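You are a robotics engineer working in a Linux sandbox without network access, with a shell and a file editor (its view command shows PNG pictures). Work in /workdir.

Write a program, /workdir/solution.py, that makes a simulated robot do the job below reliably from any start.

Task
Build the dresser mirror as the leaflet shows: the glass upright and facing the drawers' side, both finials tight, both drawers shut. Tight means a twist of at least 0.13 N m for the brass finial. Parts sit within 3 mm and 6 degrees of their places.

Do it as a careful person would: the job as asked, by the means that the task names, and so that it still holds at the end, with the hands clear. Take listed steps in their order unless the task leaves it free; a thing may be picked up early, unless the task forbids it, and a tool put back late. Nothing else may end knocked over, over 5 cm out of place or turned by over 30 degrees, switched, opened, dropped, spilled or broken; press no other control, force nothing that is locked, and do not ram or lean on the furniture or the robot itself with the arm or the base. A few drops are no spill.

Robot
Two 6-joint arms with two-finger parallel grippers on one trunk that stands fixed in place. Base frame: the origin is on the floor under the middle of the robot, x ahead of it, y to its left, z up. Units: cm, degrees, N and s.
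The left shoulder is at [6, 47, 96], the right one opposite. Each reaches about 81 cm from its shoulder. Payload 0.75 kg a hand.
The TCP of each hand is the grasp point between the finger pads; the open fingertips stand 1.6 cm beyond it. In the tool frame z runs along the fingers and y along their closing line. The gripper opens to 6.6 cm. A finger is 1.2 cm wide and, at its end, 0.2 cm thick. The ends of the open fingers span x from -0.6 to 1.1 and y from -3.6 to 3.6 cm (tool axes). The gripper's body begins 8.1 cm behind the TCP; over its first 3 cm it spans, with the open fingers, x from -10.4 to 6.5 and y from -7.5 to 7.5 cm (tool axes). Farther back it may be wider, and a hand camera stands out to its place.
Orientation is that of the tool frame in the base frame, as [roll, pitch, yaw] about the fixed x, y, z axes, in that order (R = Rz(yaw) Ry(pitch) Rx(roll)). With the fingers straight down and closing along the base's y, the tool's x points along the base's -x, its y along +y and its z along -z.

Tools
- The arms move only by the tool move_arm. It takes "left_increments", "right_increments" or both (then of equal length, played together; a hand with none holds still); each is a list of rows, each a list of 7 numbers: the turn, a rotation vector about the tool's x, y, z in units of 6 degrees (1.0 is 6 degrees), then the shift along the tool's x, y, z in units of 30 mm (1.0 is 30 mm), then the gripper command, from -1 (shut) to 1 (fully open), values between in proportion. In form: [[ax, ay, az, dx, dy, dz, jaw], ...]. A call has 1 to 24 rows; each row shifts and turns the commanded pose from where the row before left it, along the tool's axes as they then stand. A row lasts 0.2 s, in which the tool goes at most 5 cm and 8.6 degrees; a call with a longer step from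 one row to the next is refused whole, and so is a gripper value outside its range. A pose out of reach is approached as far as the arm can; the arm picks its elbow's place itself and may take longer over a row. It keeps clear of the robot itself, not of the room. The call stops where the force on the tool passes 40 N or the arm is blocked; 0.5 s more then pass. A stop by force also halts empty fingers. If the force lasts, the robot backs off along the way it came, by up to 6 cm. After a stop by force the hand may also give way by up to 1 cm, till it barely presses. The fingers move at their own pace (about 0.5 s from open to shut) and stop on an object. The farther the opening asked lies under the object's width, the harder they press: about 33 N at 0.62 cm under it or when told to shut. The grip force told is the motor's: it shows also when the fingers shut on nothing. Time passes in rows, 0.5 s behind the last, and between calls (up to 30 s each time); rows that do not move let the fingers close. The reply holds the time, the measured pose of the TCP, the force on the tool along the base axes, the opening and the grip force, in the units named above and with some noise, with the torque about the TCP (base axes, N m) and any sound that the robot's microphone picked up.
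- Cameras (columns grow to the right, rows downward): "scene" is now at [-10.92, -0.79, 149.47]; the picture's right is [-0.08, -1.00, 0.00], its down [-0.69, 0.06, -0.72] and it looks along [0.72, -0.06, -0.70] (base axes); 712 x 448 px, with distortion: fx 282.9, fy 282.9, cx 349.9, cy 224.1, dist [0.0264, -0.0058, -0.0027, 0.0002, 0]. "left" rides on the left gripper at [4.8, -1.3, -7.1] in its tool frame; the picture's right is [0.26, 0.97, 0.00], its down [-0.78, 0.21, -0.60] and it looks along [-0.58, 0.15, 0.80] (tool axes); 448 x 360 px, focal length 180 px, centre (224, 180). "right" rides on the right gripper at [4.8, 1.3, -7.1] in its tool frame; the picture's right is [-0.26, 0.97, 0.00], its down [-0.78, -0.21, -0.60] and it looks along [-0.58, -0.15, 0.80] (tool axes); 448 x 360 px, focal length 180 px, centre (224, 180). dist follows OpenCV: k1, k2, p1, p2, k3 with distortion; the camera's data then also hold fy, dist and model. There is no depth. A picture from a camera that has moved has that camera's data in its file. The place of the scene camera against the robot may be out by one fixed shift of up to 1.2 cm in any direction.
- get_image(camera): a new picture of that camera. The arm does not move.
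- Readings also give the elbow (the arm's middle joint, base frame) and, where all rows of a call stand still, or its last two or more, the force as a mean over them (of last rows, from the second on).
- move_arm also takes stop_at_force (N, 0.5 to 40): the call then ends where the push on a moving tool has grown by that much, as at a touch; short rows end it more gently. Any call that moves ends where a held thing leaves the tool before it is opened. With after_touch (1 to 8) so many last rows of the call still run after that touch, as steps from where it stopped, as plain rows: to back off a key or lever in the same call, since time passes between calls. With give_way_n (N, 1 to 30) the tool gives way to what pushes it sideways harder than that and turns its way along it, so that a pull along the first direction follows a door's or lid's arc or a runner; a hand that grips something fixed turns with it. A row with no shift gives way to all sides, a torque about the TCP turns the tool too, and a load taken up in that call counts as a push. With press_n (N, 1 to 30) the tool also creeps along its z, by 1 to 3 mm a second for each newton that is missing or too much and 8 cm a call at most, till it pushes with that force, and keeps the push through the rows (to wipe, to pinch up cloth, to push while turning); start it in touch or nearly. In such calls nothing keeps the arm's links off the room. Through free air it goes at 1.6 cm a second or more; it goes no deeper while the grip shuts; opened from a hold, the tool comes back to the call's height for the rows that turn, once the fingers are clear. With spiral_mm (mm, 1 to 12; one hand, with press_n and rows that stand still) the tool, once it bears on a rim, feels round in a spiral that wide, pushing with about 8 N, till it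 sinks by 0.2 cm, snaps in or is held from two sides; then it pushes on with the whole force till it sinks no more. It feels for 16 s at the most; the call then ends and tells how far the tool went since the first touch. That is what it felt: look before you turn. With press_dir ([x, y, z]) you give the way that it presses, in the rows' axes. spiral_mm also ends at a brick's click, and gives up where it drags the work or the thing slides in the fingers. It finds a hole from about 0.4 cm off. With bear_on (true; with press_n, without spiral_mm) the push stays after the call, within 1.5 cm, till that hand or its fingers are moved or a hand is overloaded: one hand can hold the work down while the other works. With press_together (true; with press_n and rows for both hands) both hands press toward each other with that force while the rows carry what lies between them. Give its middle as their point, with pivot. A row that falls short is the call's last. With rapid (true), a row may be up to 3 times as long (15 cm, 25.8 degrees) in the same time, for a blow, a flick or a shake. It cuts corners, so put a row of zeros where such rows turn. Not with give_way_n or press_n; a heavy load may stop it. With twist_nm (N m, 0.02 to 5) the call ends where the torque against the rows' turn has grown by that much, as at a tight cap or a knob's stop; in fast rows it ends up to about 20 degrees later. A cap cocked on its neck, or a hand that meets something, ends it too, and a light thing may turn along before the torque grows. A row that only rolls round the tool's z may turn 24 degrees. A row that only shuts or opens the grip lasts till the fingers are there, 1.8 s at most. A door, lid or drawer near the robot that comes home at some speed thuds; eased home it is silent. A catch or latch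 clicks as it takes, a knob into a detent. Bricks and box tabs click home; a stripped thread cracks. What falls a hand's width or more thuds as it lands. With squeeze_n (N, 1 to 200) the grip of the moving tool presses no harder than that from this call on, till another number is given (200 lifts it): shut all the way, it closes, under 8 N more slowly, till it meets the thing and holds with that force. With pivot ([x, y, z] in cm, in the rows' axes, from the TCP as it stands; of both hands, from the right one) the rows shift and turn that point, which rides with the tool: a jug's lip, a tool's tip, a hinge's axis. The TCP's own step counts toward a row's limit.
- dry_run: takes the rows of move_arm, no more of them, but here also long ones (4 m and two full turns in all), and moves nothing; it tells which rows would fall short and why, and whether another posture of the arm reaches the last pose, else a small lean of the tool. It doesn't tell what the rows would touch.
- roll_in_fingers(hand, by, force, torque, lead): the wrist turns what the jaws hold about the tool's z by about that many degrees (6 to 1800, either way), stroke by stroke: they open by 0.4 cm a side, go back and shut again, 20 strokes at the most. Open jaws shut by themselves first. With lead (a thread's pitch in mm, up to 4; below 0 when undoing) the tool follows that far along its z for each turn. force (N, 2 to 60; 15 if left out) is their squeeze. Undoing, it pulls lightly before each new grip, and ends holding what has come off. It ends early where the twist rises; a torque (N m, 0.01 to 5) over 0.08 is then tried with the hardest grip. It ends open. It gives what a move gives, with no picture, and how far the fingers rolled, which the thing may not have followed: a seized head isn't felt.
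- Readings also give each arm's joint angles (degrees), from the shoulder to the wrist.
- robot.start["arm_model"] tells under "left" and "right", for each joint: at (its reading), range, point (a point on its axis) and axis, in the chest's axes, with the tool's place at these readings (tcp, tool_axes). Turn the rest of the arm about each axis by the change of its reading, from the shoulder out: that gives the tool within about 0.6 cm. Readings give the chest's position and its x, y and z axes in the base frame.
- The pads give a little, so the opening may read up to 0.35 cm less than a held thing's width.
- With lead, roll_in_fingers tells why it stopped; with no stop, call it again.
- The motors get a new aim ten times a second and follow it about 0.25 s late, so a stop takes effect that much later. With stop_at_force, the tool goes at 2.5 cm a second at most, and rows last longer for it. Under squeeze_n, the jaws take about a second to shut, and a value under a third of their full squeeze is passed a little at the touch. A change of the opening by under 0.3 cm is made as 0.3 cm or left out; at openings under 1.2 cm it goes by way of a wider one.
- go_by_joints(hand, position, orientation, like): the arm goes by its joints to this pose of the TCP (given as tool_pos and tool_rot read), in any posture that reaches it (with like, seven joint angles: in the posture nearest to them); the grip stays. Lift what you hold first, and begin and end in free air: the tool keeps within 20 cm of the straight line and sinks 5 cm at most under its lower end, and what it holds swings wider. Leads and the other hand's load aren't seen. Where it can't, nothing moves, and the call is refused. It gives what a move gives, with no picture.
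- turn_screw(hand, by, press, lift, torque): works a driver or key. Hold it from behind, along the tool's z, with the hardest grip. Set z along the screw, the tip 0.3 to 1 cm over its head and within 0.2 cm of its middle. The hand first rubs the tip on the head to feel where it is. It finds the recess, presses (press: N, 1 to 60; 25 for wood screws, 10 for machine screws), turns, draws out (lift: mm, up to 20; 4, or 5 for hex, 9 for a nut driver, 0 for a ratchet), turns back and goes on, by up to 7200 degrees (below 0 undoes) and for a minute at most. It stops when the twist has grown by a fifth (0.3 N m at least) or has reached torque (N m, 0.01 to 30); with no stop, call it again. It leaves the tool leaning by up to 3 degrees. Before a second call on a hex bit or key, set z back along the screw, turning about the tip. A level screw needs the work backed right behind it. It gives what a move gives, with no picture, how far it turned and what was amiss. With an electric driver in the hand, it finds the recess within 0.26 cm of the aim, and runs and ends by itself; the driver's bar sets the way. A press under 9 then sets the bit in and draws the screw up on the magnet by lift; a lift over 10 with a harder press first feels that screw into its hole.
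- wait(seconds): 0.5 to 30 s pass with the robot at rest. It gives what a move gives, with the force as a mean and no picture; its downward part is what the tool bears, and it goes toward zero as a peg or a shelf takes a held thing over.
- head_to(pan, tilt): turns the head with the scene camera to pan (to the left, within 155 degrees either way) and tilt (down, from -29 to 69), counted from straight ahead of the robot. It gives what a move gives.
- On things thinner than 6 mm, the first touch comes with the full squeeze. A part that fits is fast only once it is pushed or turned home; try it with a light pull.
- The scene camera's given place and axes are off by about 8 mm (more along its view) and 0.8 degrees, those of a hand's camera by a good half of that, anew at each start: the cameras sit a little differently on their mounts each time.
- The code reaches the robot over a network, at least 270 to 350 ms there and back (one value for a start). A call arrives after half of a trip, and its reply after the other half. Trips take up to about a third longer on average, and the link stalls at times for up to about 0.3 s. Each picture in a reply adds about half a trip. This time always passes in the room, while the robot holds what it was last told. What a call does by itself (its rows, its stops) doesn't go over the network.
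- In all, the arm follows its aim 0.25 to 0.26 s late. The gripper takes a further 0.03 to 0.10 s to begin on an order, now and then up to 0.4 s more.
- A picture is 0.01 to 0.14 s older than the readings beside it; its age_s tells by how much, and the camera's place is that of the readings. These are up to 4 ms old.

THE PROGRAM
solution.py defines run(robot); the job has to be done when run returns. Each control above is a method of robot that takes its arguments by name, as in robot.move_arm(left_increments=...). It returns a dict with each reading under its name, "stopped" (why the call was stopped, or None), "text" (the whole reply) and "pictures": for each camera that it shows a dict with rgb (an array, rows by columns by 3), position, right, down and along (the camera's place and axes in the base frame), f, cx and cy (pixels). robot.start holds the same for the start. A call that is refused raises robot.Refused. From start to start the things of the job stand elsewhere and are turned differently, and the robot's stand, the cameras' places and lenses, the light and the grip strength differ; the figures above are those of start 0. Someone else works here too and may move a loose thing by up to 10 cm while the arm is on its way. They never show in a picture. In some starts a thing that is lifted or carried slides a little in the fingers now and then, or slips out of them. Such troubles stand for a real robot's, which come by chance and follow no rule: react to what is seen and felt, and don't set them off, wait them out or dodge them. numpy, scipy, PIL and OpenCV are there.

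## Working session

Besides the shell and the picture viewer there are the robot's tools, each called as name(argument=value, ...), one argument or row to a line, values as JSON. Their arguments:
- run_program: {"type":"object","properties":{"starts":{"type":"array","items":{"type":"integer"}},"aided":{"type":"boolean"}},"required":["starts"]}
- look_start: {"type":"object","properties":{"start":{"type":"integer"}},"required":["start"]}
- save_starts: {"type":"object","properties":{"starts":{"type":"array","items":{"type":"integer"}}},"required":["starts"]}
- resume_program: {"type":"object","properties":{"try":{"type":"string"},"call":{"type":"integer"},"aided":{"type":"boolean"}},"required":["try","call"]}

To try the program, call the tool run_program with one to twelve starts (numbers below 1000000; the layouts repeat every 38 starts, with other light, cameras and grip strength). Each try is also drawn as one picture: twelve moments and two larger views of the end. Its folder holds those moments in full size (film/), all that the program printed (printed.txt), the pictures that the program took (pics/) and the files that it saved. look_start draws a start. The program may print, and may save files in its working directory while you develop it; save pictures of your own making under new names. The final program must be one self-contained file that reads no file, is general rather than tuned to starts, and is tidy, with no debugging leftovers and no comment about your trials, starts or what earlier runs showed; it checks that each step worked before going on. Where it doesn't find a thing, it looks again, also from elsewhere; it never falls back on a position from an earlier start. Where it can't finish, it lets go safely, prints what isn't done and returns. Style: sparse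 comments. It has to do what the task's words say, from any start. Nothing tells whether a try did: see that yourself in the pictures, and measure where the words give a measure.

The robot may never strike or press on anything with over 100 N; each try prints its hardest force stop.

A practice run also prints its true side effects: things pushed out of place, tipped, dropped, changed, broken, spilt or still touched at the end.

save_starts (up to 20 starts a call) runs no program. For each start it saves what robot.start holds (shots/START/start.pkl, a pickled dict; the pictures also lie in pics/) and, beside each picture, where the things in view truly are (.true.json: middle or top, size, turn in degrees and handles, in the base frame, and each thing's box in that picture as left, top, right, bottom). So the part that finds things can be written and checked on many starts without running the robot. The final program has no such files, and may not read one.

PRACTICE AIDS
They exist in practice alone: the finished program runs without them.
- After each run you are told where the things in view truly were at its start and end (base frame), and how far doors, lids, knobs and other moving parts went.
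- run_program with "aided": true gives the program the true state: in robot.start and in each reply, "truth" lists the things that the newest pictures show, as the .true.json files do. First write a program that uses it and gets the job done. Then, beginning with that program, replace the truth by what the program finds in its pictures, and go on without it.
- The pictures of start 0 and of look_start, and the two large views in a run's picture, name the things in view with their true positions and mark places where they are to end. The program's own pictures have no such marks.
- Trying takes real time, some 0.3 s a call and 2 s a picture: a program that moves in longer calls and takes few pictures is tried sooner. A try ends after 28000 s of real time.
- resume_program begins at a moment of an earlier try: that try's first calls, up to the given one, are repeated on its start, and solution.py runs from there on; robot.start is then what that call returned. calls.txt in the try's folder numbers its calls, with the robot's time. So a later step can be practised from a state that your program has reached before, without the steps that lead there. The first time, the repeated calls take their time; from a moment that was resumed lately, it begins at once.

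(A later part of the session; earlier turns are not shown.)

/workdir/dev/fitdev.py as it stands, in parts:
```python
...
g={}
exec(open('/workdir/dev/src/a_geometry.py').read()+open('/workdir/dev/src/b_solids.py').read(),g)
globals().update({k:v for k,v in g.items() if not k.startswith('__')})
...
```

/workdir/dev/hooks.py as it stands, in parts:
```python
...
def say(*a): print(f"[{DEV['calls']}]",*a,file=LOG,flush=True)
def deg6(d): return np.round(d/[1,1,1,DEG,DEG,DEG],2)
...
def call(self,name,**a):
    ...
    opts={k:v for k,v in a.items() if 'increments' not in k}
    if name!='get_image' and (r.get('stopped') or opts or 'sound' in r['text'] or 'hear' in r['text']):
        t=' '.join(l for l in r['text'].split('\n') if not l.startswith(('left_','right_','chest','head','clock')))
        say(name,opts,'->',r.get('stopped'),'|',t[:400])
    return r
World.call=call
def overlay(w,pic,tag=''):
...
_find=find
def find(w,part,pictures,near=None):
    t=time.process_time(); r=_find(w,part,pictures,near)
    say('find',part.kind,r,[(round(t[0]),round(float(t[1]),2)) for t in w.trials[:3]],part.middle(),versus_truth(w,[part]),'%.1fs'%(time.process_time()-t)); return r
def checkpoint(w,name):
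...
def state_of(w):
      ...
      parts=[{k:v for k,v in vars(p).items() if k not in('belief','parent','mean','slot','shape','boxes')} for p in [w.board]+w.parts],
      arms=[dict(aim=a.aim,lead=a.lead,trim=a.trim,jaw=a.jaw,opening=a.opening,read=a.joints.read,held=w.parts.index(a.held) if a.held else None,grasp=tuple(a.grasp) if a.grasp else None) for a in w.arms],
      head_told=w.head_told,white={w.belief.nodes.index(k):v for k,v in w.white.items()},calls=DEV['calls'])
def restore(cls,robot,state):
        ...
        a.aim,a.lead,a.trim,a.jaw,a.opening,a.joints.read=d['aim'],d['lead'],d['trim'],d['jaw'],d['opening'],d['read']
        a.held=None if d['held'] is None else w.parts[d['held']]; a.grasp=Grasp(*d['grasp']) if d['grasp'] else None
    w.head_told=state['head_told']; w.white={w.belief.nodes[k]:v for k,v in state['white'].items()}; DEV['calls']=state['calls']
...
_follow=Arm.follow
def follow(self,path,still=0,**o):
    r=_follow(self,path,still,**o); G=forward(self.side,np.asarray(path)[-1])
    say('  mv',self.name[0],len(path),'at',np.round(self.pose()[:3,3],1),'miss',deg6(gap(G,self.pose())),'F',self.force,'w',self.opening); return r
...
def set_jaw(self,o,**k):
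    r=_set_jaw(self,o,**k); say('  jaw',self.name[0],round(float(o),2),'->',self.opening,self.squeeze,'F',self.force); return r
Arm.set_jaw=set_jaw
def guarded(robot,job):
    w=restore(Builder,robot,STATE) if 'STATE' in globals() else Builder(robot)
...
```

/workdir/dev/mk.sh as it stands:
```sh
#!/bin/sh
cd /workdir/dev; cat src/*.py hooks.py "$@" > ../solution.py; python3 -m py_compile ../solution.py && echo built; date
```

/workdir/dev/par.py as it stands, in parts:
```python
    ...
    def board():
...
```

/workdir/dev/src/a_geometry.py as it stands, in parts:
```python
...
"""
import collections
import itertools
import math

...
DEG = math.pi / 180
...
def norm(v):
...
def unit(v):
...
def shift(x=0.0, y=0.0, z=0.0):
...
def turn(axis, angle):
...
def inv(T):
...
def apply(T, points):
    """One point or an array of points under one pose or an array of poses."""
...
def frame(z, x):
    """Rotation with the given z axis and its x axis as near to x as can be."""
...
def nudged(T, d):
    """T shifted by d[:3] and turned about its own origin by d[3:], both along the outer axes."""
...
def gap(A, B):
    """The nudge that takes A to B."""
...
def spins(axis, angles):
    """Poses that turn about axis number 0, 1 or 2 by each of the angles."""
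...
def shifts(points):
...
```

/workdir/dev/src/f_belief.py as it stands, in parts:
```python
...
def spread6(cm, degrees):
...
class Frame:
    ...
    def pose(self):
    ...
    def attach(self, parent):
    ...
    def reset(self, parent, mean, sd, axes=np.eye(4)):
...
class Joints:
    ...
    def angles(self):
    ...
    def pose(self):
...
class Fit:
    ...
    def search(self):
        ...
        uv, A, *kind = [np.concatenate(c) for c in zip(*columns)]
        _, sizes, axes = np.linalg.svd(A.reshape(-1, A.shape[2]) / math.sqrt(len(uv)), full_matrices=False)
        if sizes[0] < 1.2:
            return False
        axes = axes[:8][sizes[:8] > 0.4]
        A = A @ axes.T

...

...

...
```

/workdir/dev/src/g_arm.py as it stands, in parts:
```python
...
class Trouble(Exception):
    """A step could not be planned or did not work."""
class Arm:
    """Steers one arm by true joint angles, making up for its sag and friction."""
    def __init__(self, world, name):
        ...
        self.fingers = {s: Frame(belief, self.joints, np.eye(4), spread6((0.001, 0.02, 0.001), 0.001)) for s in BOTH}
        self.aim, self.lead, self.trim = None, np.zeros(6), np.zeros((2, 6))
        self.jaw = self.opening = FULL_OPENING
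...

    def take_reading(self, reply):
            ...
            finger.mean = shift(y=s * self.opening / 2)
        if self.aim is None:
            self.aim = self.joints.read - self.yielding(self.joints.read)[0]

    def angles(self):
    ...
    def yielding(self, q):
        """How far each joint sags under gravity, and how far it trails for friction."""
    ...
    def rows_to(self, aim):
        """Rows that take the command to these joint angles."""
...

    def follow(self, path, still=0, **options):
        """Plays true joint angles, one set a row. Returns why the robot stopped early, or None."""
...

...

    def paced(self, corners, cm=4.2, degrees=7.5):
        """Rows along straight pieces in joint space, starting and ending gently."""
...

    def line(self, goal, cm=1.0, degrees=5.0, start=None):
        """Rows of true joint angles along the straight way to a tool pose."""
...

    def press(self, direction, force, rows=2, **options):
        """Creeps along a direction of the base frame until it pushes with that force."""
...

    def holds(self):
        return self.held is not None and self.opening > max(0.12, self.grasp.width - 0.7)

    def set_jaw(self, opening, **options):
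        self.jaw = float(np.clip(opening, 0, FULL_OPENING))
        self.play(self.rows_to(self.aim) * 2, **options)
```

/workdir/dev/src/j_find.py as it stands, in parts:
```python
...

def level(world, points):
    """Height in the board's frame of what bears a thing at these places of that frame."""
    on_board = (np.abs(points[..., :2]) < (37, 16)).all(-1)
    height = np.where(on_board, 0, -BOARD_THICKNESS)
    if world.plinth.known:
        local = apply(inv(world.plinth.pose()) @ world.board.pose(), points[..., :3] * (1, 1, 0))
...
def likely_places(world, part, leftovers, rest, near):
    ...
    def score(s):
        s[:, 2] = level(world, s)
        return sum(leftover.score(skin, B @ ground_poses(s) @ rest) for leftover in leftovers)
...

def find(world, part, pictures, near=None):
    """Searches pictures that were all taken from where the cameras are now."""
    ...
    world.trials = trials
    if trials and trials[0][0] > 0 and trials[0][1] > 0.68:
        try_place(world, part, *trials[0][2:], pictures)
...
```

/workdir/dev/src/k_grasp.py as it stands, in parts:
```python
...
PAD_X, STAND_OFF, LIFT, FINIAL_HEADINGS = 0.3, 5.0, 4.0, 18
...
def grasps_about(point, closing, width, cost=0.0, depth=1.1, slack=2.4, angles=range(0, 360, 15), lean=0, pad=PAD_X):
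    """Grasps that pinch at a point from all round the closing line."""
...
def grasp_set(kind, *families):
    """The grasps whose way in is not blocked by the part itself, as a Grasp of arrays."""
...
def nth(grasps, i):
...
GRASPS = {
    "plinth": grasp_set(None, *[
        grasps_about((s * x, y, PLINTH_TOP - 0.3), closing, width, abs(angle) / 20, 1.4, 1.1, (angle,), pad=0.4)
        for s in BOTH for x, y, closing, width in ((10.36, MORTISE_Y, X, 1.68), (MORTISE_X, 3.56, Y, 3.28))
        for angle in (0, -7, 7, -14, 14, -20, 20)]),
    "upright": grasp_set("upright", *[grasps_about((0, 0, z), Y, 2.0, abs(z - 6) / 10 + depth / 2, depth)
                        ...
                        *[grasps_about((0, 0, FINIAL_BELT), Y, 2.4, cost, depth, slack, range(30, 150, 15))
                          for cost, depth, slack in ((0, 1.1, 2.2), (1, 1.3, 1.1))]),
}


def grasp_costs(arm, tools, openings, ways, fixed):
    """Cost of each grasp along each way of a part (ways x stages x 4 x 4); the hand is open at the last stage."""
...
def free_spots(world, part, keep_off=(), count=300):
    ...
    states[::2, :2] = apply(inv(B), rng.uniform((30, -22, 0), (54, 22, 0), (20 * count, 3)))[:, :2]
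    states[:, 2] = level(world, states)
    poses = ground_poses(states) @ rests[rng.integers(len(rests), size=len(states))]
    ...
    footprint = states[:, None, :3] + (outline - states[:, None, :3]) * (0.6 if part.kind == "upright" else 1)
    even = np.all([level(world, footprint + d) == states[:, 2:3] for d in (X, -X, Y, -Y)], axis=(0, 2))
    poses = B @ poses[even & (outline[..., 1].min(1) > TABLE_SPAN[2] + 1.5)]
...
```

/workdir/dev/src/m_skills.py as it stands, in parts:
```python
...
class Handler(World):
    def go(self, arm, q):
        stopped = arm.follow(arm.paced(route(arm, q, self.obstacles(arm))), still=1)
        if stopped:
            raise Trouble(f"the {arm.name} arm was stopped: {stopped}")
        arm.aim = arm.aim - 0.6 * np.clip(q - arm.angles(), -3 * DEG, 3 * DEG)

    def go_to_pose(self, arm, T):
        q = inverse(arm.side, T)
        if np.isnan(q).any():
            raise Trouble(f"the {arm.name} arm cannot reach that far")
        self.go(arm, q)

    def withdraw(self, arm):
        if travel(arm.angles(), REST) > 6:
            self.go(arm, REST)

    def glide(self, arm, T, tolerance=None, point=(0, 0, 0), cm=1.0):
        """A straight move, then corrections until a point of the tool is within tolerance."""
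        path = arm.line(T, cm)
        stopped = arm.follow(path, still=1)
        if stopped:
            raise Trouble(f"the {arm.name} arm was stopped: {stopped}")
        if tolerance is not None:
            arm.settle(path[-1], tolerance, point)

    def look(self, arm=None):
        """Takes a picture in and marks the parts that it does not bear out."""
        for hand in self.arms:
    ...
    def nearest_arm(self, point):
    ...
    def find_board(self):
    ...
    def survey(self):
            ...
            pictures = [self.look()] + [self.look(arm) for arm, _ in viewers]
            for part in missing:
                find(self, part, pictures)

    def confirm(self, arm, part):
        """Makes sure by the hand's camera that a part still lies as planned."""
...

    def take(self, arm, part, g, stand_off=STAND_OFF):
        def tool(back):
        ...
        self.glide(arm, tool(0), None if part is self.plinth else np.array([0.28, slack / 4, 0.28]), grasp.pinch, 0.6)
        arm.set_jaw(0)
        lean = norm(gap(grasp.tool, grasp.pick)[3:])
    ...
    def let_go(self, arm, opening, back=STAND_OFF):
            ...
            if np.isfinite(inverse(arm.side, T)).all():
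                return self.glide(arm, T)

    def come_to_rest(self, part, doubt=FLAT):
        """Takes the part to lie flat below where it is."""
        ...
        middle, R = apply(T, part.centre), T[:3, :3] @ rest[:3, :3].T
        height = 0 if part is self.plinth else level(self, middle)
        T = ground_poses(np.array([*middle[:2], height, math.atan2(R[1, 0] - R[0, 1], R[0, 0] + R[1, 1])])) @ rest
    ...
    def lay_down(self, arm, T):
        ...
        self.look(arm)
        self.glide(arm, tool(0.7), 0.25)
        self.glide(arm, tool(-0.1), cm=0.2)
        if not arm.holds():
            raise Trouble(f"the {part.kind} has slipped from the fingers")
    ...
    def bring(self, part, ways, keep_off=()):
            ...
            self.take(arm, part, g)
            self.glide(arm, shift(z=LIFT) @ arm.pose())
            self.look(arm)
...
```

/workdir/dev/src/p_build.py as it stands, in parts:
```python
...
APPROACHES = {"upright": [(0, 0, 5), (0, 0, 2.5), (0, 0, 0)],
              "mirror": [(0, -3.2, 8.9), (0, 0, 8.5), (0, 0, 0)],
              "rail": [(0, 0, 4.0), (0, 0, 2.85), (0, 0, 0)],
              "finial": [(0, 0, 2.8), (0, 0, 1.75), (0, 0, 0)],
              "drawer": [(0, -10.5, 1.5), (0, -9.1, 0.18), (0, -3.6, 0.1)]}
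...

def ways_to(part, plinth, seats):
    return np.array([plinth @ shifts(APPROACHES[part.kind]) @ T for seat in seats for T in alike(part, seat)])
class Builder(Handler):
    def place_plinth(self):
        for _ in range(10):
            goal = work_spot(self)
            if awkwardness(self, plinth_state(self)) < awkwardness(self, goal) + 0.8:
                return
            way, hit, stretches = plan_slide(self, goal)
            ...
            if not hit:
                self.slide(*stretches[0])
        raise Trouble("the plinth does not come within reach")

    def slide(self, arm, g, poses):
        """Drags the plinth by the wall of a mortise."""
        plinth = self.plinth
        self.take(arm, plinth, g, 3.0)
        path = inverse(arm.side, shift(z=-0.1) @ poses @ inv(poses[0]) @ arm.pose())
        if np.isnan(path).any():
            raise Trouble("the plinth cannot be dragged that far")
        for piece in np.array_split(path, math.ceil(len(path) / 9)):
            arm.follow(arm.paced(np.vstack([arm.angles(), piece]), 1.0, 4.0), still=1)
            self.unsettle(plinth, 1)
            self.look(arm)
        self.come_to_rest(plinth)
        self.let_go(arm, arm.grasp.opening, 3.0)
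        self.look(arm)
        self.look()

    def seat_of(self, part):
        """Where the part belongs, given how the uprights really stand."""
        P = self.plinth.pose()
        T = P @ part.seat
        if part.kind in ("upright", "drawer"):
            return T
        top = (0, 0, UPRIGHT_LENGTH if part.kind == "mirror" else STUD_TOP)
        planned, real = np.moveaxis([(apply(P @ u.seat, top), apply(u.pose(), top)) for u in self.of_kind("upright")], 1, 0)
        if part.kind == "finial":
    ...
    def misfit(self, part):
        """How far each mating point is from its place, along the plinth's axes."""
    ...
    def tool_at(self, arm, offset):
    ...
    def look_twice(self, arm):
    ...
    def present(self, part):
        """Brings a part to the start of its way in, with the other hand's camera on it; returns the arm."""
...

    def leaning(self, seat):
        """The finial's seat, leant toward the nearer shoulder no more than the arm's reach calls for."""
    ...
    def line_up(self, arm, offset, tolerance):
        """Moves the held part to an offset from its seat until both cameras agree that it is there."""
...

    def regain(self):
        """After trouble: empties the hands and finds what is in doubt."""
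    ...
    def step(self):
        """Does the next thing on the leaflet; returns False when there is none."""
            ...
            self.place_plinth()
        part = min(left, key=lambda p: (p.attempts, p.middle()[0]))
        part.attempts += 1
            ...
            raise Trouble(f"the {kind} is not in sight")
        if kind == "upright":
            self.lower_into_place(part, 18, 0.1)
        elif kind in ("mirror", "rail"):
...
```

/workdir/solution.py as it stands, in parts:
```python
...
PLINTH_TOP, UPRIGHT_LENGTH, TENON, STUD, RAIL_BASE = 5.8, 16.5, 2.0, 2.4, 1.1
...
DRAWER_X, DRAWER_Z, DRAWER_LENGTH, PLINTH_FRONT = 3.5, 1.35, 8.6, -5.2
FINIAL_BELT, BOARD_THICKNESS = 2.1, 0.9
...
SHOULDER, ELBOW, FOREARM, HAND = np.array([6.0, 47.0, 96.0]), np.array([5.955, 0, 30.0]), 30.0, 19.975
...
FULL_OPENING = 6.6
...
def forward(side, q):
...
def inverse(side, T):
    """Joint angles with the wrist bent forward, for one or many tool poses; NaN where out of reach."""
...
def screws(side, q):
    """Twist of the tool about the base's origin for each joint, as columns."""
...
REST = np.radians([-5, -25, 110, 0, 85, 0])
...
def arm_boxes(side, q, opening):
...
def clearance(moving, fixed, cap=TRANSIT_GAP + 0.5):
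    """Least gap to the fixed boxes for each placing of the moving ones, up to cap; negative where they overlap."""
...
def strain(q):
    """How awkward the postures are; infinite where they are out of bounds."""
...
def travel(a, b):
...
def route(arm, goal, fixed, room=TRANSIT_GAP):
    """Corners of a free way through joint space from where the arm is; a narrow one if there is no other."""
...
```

```bash
cd /workdir/dev; cp -r src /tmp/src_014; python3 - <<'E'
import re
def sub(f,a,b,cnt=1):
    s=open('src/'+f).read(); assert a in s,(f,a); open('src/'+f,'w').write(s.replace(a,b) if cnt==0 else s.replace(a,b,cnt))
def between(f,a,b,new):
    s=open('src/'+f).read(); i=s.index(a); j=s.index(b,i) if b else len(s); open('src/'+f,'w').write(s[:i]+new+s[j:])
# arm
sub('g_arm.py',"self.aim, self.lead, self.trim = None, np.zeros(6), np.zeros((2, 6))","self.aim, self.adrift, self.lead, self.trim = None, True, np.zeros(6), np.zeros((2, 6))")
sub('g_arm.py',"""        if self.aim is None:
            self.aim = self.joints.read - self.yielding(self.joints.read)[0]
""","""        if self.aim is None:
            self.aim = self.joints.read
""")
between('g_arm.py','    def follow(','    def paced(','''    def anchor(self):
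        """Makes the command known again, as the one that keeps the arm where it is."""
        self.aim = self.joints.read - self.yielding(self.joints.read)[0] + self.trim.mean(0)
        self.lead, self.adrift = np.zeros(6), False
        T = forward(self.side, self.aim)
        with contextlib.suppress(self.world.robot.Refused):
            self.world.call("go_by_joints", hand=self.name, position=T[:3, 3].tolist(),
                            orientation=Rotation.from_matrix(T[:3, :3]).as_euler("xyz", degrees=True).tolist(),
                            like=np.insert(np.degrees(self.aim), 2, 0).tolist())

    def follow(self, path, keep_lead=False):
        """Plays true joint angles, one set a row."""
        if self.adrift:
            self.anchor()
        rows, turning_point = [], self.joints.read
        self.trim *= math.exp(-np.abs(path[-1] - self.angles()).sum() / (90 * DEG))
        for q in np.asarray(path) - self.joints.error():
            if not keep_lead:
                moves = (np.abs(q - turning_point) > 0.05 * DEG) | ((q - turning_point) * self.lead > 0)
                self.lead = np.where(moves, np.sign(q - turning_point), self.lead)
                turning_point = np.where(moves, q, turning_point)
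            sag, friction = self.yielding(q)
            rows += self.rows_to(q - sag + self.lead * friction + np.where(self.lead > 0, *self.trim))
        rows += self.rows_to(self.aim)
        for i in range(0, len(rows), 24):
            stopped = self.world.call("move_arm", **{self.name + "_increments": rows[i:i + 24]})["stopped"]
            if stopped:
                self.adrift = True
                raise Trouble(f"the {self.name} arm was {stopped.split(';')[0]}")

    def learn(self, target, gain):
        """Remembers some of how far the joints have missed target in free air."""
        miss = np.clip(target - self.angles(), -DEG, DEG)
        self.trim += gain * miss * np.where(np.array([self.lead > 0, self.lead <= 0]), 1, 0.5)

    def approach(self, target, direction, stroke):
        """Comes at joint angles along a direction. Every joint is led in, so that its friction pulls a known way."""
        back = np.linalg.solve(screws(self.side, target), np.append(-stroke * direction, np.zeros(3)))
        lead_in = np.where(back < 0, -1, 1) * np.maximum(0.45 * DEG - np.abs(back) / 2, 0)
        t = np.array([1, 0.8, 0.6, 0.45, 0.3, 0.18, 0.08, 0])
        path = target + np.outer(t, back) + np.outer(np.maximum(2 * t - 1, 0), lead_in)
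        self.follow(np.vstack([self.paced([self.angles(), path[0]], 1.5, 5), path]))

''')
between('g_arm.py','    def press(',None,'''    def holds(self):
        return self.held is not None and self.opening > max(0.12, self.grasp.width - 0.7)

    def set_jaw(self, opening):
        self.jaw, self.adrift = float(np.clip(opening, 0, FULL_OPENING)), True
        self.world.call("move_arm", **{self.name + "_increments": self.rows_to(self.aim) * 2})


''')
sub('a_geometry.py','import collections\n','import collections\nimport contextlib\n')
# fit
sub('f_belief.py',"""        _, sizes, axes = np.linalg.svd(A.reshape(-1, A.shape[2]) / math.sqrt(len(uv)), full_matrices=False)
        if sizes[0] < 1.2:
            return False
        axes = axes[:8][sizes[:8] > 0.4]
""","""        squares, axes = np.linalg.eigh(np.tensordot(A, A, ((0, 1), (0, 1))) / len(uv))
        if squares[-1] < 1.2 ** 2:
            return False
        axes = axes.T[-8:][squares[-8:] > 0.4 ** 2]
""")
# find
sub('j_find.py','''def level(world, points):
    """Height in the board's frame of what bears a thing at these places of that frame."""
    on_board = (np.abs(points[..., :2]) < (37, 16)).all(-1)
    height = np.where(on_board, 0, -BOARD_THICKNESS)
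''','''def level(world, part, points):
    """Height in the board's frame of what bears the part at these places of that frame."""
    on_board = (np.abs(points[..., :2]) < (37, 16)).all(-1)
    height = np.where(on_board, 0, -BOARD_THICKNESS)
    if part.kind == "upright":
        height = np.where((np.abs(points[..., :2] - (-24, -8)) < 5.5).all(-1), 0.8, height)
''')
sub('j_find.py','level(world, s)','level(world, part, s)'); sub('j_find.py','level(world, states)','level(world, part, states)')
sub('k_grasp.py','level(world, states)','level(world, part, states)'); sub('k_grasp.py','level(world, footprint + d)','level(world, part, footprint + d)')
sub('m_skills.py','level(self, middle)','level(self, part, middle)')
sub('j_find.py','def find(world, part, pictures, near=None):','def find(world, part, pictures, near=None, share=0.68):')
sub('j_find.py','trials[0][1] > 0.68:','trials[0][1] > share:')
sub('m_skills.py',"""            for part in missing:
                find(self, part, pictures)
""","""            for share, part in itertools.product((0.84, 0.68), missing):
                if not part.known:
                    find(self, part, pictures, share=share)
""")
sub('k_grasp.py','(angle,), pad=0.4)','(angle,), pad=0.25)')
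sub('k_grasp.py','''1.3, 1.1))]),
}
''','''1.3, 1.1))]),
}
# Open fingertips on a drawer's front, astride its knob.
PUSHES = grasp_set(None, grasps_about((0, -0.6, 1.7), X, 0, 0, 1.85, 3.2, range(35, 70, 10)))
''')
# skills
between('m_skills.py','    def go(self','    def look(self','''    def go(self, arm, q):
        arm.follow(arm.paced(route(arm, q, self.obstacles(arm))))
        arm.adrift = np.abs(q - arm.angles()).max() > 1.5 * DEG

    def angles_for(self, arm, T):
        """Joint angles for a tool pose, checked for reach and for room round the hand's body and the arm."""
        q = inverse(arm.side, T)
        if np.isnan(q).any():
            raise Trouble(f"the {arm.name} arm cannot reach that far")
        poses, halves = arm_boxes(arm.side, q, 0)
        if clearance((poses[-6:], halves[-6:]), self.obstacles(arm)) < -0.4:
            raise Trouble(f"the {arm.name} arm has no room")
        return q

    def go_to_pose(self, arm, T):
        self.go(arm, self.angles_for(arm, T))

    def withdraw(self, arm):
        if travel(arm.angles(), REST) > 6:
            self.go(arm, REST)

    def approach(self, arm, T, direction, stroke=1.6):
        q = self.angles_for(arm, T)
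        arm.approach(q, direction, stroke)
        arm.learn(q, 0.8)

''')
between('m_skills.py','    def take(self','        arm.set_jaw(0)','''    def reach_for(self, arm, part, grasp, stand_off, near):
        """Brings the open fingers round the part, checking by sight on the way."""
        def tool(back):
            return part.pose() @ grasp.pick @ shift(z=-back)

        def error(back):
            return apply(inv(tool(back)) @ arm.pose(), grasp.pinch) - grasp.pinch

        tolerance = np.array([0.12 if part is self.plinth else 0.25, (grasp.opening - grasp.width) / 8, 0.35])
        self.withdraw(self.other(arm))
        arm.jaw = grasp.opening
        self.go_to_pose(arm, tool(stand_off if np.isfinite(strain(inverse(arm.side, tool(stand_off)))) else near))
        self.confirm(arm, part)
        for attempt in range(5):
            self.approach(arm, tool(near), tool(0)[:3, 2])
            if not attempt:
                self.confirm(arm, part)
            if norm(error(near) / tolerance) < 1:
                break
        say('  near', np.round(error(near), 2))
        arm.follow(arm.line(tool(0), 0.5, start=tool(near)), keep_lead=True)
        say('  reached', np.round(error(0), 2))
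        if part is not self.plinth and norm(error(0) / (0.35, 2 * tolerance[1], 0.35)) > 1:
            arm.learn(inverse(arm.side, tool(0)), 0.8)
            self.approach(arm, tool(0), tool(0)[:3, 2], 2.5)

    def take(self, arm, part, g):
        grasp = nth(GRASPS[part.kind], g)
        stand_off, near = (3.2, 1.3) if part is self.plinth else (STAND_OFF, 2.2)
        self.reach_for(arm, part, grasp, stand_off, near)
''')
sub('m_skills.py',"return self.glide(arm, T)","return arm.follow(arm.line(T))")
sub('m_skills.py',"""        self.glide(arm, tool(0.7), 0.25)
        self.glide(arm, tool(-0.1), cm=0.2)
""","""        self.approach(arm, tool(0.7), -Z)
        arm.follow(arm.line(tool(-0.05), 0.2, start=tool(0.7)), keep_lead=True)
""")
sub('m_skills.py',"self.glide(arm, shift(z=LIFT) @ arm.pose())","arm.follow(arm.line(shift(z=LIFT) @ arm.pose()))")
# build
sub('p_build.py',"""        for _ in range(10):
            goal = work_spot(self)
            if awkwardness(self, plinth_state(self)) < awkwardness(self, goal) + 0.8:
""","""        for _ in range(10):
            goal = work_spot(self)
            if awkwardness(self, plinth_state(self)) < awkwardness(self, goal) + 1.2 + 0.4 * self.plinth.attempts:
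""")
between('p_build.py','    def slide(self','    def seat_of','''    def slide(self, arm, g, poses):
        """Drags the plinth by the wall of a mortise."""
        plinth = self.plinth
        self.take(arm, plinth, g)
        plinth.attempts += 1
        start = arm.pose()
        path = inverse(arm.side, shift(z=-0.1) @ poses @ inv(poses[0]) @ start)
        if np.isnan(path).any():
            raise Trouble("the plinth cannot be dragged that far")
        for piece in np.array_split(path, math.ceil(len(path) / 9)):
            arm.follow(arm.paced(np.vstack([arm.angles(), piece]), 1.0, 4.0))
            self.unsettle(plinth, 1)
            self.look(arm)
        # The plinth trails the hand, so the hand goes on by what is missing.
        missing = np.clip(gap(plinth.pose(), poses[-1]), -spread6((1, 1, 0), (0, 0, 5)), spread6((1, 1, 0), (0, 0, 5)))
        beyond = inverse(arm.side, nudged(plinth.pose(), missing) @ inv(plinth.pose()) @ forward(arm.side, path[-1]))
        if np.isfinite(beyond).all():
            arm.follow(arm.paced([path[-1], beyond], 0.5, 2))
        self.come_to_rest(plinth)
        self.let_go(arm, arm.grasp.opening, 3.0)
        self.look(arm)
        self.look()

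''')
between('p_build.py','    def leaning(','    def regain(','''    def line_up(self, arm, offset, direction, tolerance):
        """Brings the held part to an offset from its seat, until both cameras agree that it is there."""
        part = arm.held
        for attempt in range(6):
            self.approach(arm, self.tool_at(arm, offset), self.plinth.pose()[:3, :3] @ direction)
            if attempt < 2:
                self.look_twice(arm)
            say('  lined', np.round(self.misfit(part) - offset, 2).tolist())
            if attempt and np.linalg.norm((self.misfit(part) - offset) / tolerance, axis=1).max() < 1:
                return

    def advance(self, arm, start, end, cm, keep_lead=False):
        """Moves the held part from one offset to another, where it may touch, and looks where it has got to."""
        arm.follow(arm.line(self.tool_at(arm, end), cm, start=self.tool_at(arm, start)), keep_lead)
        say('  felt', np.round(self.misfit(arm.held), 2).tolist())
        self.unsettle(self.plinth, 0.3)
        self.unsettle(arm.held, 0.5)
        self.look(self.other(arm))
        self.look(arm)
        say('  misfit', np.round(self.misfit(arm.held), 2).tolist())

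    def enter(self, arm):
        """Starts the held part into its place; returns the offset that it has reached."""
        part, fit = arm.held, FITS[arm.held.kind]
        lined_up, direction = np.array(APPROACHES[part.kind][1]), fit.direction
        across = np.eye(3)[direction == 0]
        for attempt, wander in enumerate([(0, 0), (0, 0), (1, 0), (-1, 0), (0, 1), (0, -1)]):
            start = lined_up + 1.2 * fit.tolerance * (wander @ across)
            self.line_up(arm, start, direction, np.where(direction == 0, fit.tolerance, 0.3))
            checkpoint(self, 'lined')
            end = start + direction * (-start @ direction - fit.entry + 0.7)
            self.advance(arm, start, end, 0.25, keep_lead=True)
            if (-self.misfit(part) @ direction).max() < fit.entry - 0.3:
                return self.misfit(part).mean(0)
        raise Trouble(f"the {part.kind} does not go into its place")

    def release(self, arm):
        """Lets go of a part that sits in its place, and looks how it stays."""
        part = arm.held
        part.attach(self.plinth)
        part.fitted = True
        self.unsettle(part, 1)
        self.unsettle(self.plinth, 0.3)
        self.let_go(arm, arm.grasp.opening)
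        self.look_twice(arm)
        say('  released', deg6(gap(part.seat, part.mean)))

    def lower_into_place(self, part):
        """Upright, mirror, rail and finial: lines the part up, presses it down and lets go."""
        arm, fit = self.present(part), FITS[part.kind]
        if part.kind == "mirror":
            self.approach(arm, self.tool_at(arm, (0, -2.4, 8.7)), -Z)
            self.look_twice(arm)
        reached = self.enter(arm)
        for extra in (0, 0.5, 1):
            end = reached * (1, 1, 0) - Z * (fit.beyond + extra)
            self.advance(arm, reached, end, 0.4)
            reached = self.misfit(part).mean(0)
            if self.misfit(part)[:, 2].max() < fit.seated:
                experiment(self, arm, part)
                return self.release(arm)
        raise Trouble(f"the {part.kind} does not go all the way down")

    def tighten(self, part):
        """Takes a finial that sits on its stud from above, and screws it down."""
        arm = self.nearest_arm(part.middle())
        self.withdraw(self.other(arm))
        T = pose(None, part.pose()[:3, 3])
        toward = unit(np.cross(Z, SHOULDER * (1, arm.side, 1) - T[:3, 3]))
        poses = np.array([T @ turn(toward, lean * DEG) @ spins(2, np.arange(36) * 10 * DEG) for lean in range(10)])
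        q = inverse(arm.side, poses @ GRASPS["finial"].pick[0] @ shift(z=-2.5))
        cost = strain(q) + np.nan_to_num(q[..., 5] ** 2) + 0.1 * np.arange(10)[:, None]
        T = poses[np.unravel_index(cost.argmin(), cost.shape)]
        say('tighten', np.unravel_index(cost.argmin(), cost.shape), cost.min())
        grasp = nth(GRASPS["finial"], 0)
        self.reach_for(arm, part, grasp._replace(pick=inv(part.pose()) @ T @ grasp.pick), STAND_OFF, 2.2)
        checkpoint(self, 'roll')
        for _ in range(3):
            reply = self.call("roll_in_fingers", hand=arm.name, by=1800, force=15, torque=0.2, lead=1.5)
            arm.jaw, arm.adrift = arm.opening, True
            self.unsettle(part, 2)
            self.unsettle(self.plinth, 0.5)
            self.look(arm)
            self.look()
            say('  rolled', deg6(gap(part.seat, part.mean)), arm.pose()[:3, 3], arm.opening)
            if "tight" in reply["text"] or "twist" in reply["text"]:
                break
        self.let_go(arm, grasp.opening)
        self.look(arm)

    def put_in(self, part):
        """Slides a drawer in as far as the fingers let it go."""
        arm = self.present(part)
        reached = self.enter(arm)
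        self.advance(arm, reached, APPROACHES["drawer"][2], 0.6)
        if self.misfit(part)[0, 1] < -4.6:
            raise Trouble("the drawer sticks")
        self.release(arm)

    def push_home(self, part):
        out = -self.misfit(part)[0, 1]
        way = self.plinth.pose() @ shifts(np.outer((-out - 3, 0), Y)) @ part.seat
        costs = np.array([grasp_costs(arm, PUSHES.tool, PUSHES.opening, way[None], self.obstacles(but=[part]))[0]
                          for arm in self.arms])
        if not np.isfinite(costs).any():
            raise Trouble("no hand can push the drawer home")
        a, g = np.unravel_index(costs.argmin(), costs.shape)
        arm, push = self.arms[a], nth(PUSHES, g)
        say('push', arm.name, g, costs.min())

        def tool(y):
            return self.plinth.pose() @ shift(y=y) @ part.seat @ push.tool

        self.withdraw(self.other(arm))
        arm.jaw = push.opening
        self.go_to_pose(arm, tool(-out - 3))
        self.confirm(arm, part)
        for beyond in (0.15, 0.35, 0.6, 0.9):
            self.approach(arm, tool(-out - 0.8), self.plinth.pose()[:3, 1])
            arm.follow(arm.line(tool(beyond), 0.3, start=tool(-out - 0.8)))
            pushed = apply(inv(tool(0)), arm.pose()[:3, 3]) @ push.tool[:3, :3].T
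            arm.follow(arm.line(tool(-3)))
            part.reset(self.plinth, shift(y=min(pushed[1], 0)) @ part.seat, spread6((0.1, 0.25, 0.08), 1))
            self.unsettle(self.plinth, 0.5)
            self.look(arm)
            out = -self.misfit(part)[0, 1]
            say('  pushed', pushed, deg6(gap(part.seat, part.mean)))
            if out < 0.12:
                return
        raise Trouble("the drawer does not shut")

''')
sub('p_build.py','''def ways_to(''','''# entry: how far from its seat a part first meets the others; beyond: how far the hand aims past the seat
Fitting = collections.namedtuple("Fitting", "direction tolerance entry beyond seated")
FITS = {"upright": Fitting(-Z, 0.07, TENON, 0.8, 0.2), "mirror": Fitting(-Z, 0.12, 7.78, 0.2, 0.3),
        "rail": Fitting(-Z, 0.09, STUD, 0.3, 0.25), "finial": Fitting(-Z, 0.07, STUD - RAIL_BASE, 0.0, 1.0),
        "drawer": Fitting(Y, 0.12, DRAWER_LENGTH, 0, 0.2)}


def ways_to(''')
between('p_build.py','        if kind == "upright":\n            self.lower',None,'''        if kind == "drawer":
            if not part.fitted:
                self.put_in(part)
            self.push_home(part)
        else:
            if not part.fitted:
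                self.lower_into_place(part)
            if kind == "finial":
                self.tighten(part)
        part.done = True
        return True


''')
sub('p_build.py',"part = min(left, key=lambda p: (p.attempts, p.middle()[0]))","part = min(left, key=lambda p: (not p.fitted, p.attempts, p.middle()[0]))")
sub('p_build.py',"                self.slide(*stretches[0])","                self.slide(*stretches[0])")
s=open('hooks.py').read()
s=s.replace("""    if name!='get_image' and (r.get('stopped') or opts or 'sound' in r['text'] or 'hear' in r['text']):
        t=' '.join(l for l in r['text'].split('\\n') if not l.startswith(('left_','right_','chest','head','clock')))
        say(name,opts,'->',r.get('stopped'),'|',t[:400])
""","""    if name!='get_image':
        t=' '.join(l for l in r['text'].split('\\n') if not l.startswith(('left_','right_','chest','head pan','clock','hardest','stops so')) and 'joints allow' not in l)
        if t.strip() or name=='roll_in_fingers': say(name,opts if name=='roll_in_fingers' else '','|',t[:600],[k for k in r if not k.startswith(('left','right','chest'))] if name=='roll_in_fingers' else '')
""")
s=s.replace("""def find(w,part,pictures,near=None):
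    t=time.process_time(); r=_find(w,part,pictures,near)""","""def find(w,part,pictures,near=None,share=0.68):
    t=time.process_time(); r=_find(w,part,pictures,near,share)""")
s=s.replace("def follow(self,path,still=0,**o):\n    r=_follow(self,path,still,**o);","def follow(self,path,keep_lead=False):\n    r=_follow(self,path,keep_lead);")
s=s.replace("'->',self.opening,self.squeeze,'F',self.force); return r","'->',self.opening,self.squeeze,'F',self.force,self.pose()[:3,3]); return r")
s=s.replace("def guarded(","""_anchor=Arm.anchor
def anchor(self):
    T=self.pose(); n=DEV['calls']; _anchor(self); d=deg6(gap(T,self.pose()))
    if n==DEV['calls']: say('  ANCHOR REFUSED')
    elif np.abs(d[:3]).max()>.15 or np.abs(d[3:]).max()>.5: say('  anchor moved',d,self.force)
Arm.anchor=anchor
def experiment(w,arm,part): pass
def guarded(""")
s=s.replace("jaw=a.jaw,opening","jaw=a.jaw,adrift=a.adrift,opening").replace("a.held=None if d['held']","a.adrift=True; a.held=None if d['held']")
open('hooks.py','w').write(s)
E
cat > ex10.py <<'E'
def experiment(w,arm,part):
    if part.kind=='upright' and not any(p.fitted for p in w.parts):
        T=arm.pose()
        for h in (.4,.8,1.2):
            arm.follow(arm.line(shift(z=h)@T,.3)); say('  PULL',h,np.round(w.misfit(part),2))
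        w.unsettle(part,1); w.unsettle(w.plinth,.3); w.look(w.other(arm)); say('  PULLED',np.round(w.misfit(part),2))
        r=w.misfit(part).mean(0); w.advance(arm,r,r*(1,1,0)-Z*.8,.4)
def job(w):
    if not w.board.known: w.find_board()
    troubles=0
    while troubles<4:
        try:
            w.regain(); checkpoint(w,'step')
            if not w.step(): break
        except Trouble as e:
            troubles+=1; say('TROUBLE',e); print(DEV['calls'],str(e)[:70])
    for a in w.arms: w.withdraw(a)
    w.look()
def run(robot): guarded(robot,job)
E
./mk.sh ex10.py; grep -n "glide\|settle(\|\.play(" src/*.py | grep -v unsettle; python3 -m pyflakes ../solution.py 2>&1 | head
```

```text
built
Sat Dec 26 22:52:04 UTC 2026
python3.13: No module named pyflakes
```

run_program(
  starts=[1,26],
  aided=true,
)

```text
start 1: the program ran to its end; ended at 888 s after 351 calls; force stops 0; side effects: none; picture: runs/016_start1/film.png
truly, at the start (base frame, cm): mirror plinth middle [52.0, 0.0, 77.8], turned -90.0 degrees; mirror upright middle [36.5, 24.5, 76.8], turned -56.0 degrees; trinket drawer middle [53.8, 20.7, 76.7], turned 23.0 degrees; mirror upright middle [42.5, 24.5, 76.8], turned -56.0 degrees; trinket drawer middle [37.1, -10.8, 76.7], turned -154.0 degrees; framed mirror middle [58.5, -25.0, 82.0], turned -90.0 degrees; crest rail middle [46.6, -33.6, 76.7], turned -79.0 degrees; brass finial middle [34.4, -25.9, 76.1], turned -110.0 degrees; brass finial middle [35.9, -31.4, 76.1], turned 179.0 degrees; mirror project board middle [47.0, 0.0, 75.2], turned -90.0 degrees
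truly, at the end (base frame, cm): mirror plinth middle [38.6, -0.1, 77.8], turned -91.0 degrees; mirror upright middle [40.0, 8.7, 89.1], turned -91.0 degrees; trinket drawer middle [53.8, 20.7, 76.7], turned 23.0 degrees; mirror upright middle [39.6, -8.9, 89.1], turned 88.0 degrees; trinket drawer middle [41.9, -50.5, 75.8], turned -128.0 degrees; framed mirror middle [39.8, -0.1, 89.4], turned -91.0 degrees; crest rail middle [39.8, 0.0, 99.0], turned -92.0 degrees; brass finial middle [58.0, 4.9, 76.1], turned 147.0 degrees; brass finial middle [39.6, -8.9, 100.8], turned 130.0 degrees
265 the right arm was stopped in row 6 (right hand): the held thing left t
342 the right arm was stopped in row 9 (right hand): the held thing left t
349 no grasp brings the finial to its place
349 no grasp brings the finial to its place

start 26: the program ran to its end; ended at 997 s after 483 calls; force stops 0; side effects: none; picture: runs/016_start26/film.png
truly, at the start (base frame, cm): mirror plinth middle [56.5, 14.8, 77.8], turned 88.0 degrees; mirror upright middle [42.0, 31.5, 76.8], turned -53.0 degrees; trinket drawer middle [63.9, 30.9, 76.7], turned -90.0 degrees; mirror upright middle [48.0, 31.4, 76.8], turned -53.0 degrees; trinket drawer middle [39.6, -13.7, 76.7], turned 87.0 degrees; framed mirror middle [63.6, -18.1, 82.0], turned -90.0 degrees; crest rail middle [54.6, -18.1, 76.7], turned -90.0 degrees; brass finial middle [43.1, -4.6, 76.1], turned -128.0 degrees; brass finial middle [36.7, -2.4, 76.1], turned -59.0 degrees; mirror project board middle [52.3, 6.9, 75.2], turned -90.0 degrees
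truly, at the end (base frame, cm): mirror plinth middle [41.1, 0.7, 77.8], turned -89.0 degrees; mirror upright middle [42.2, 9.5, 89.1], turned -89.0 degrees; trinket drawer middle [63.9, 30.9, 76.7], turned -90.0 degrees; mirror upright middle [42.5, -8.1, 89.1], turned 90.0 degrees; trinket drawer middle [42.0, -46.4, 75.8], turned -124.0 degrees; framed mirror middle [42.4, 0.6, 89.4], turned -89.0 degrees; crest rail middle [63.4, -45.6, 75.8], turned 110.0 degrees; brass finial middle [50.3, -34.5, 75.2], turned -14.0 degrees; brass finial middle [58.1, 38.1, 76.7], turned 119.0 degrees
227 the upright does not go into its place
381 the rail does not go into its place
462 the rail does not go into its place
480 the right arm was stopped in row 6 (right hand): the held thing left t
ob
    w.look()
    ~~~~~~^^
  File "solution.py", line 1531, in look
    raise Trouble(f"the {hand.held.kind} has slipped from the fingers")
<run_path>.Trouble: the rail has slipped from the fingers
```

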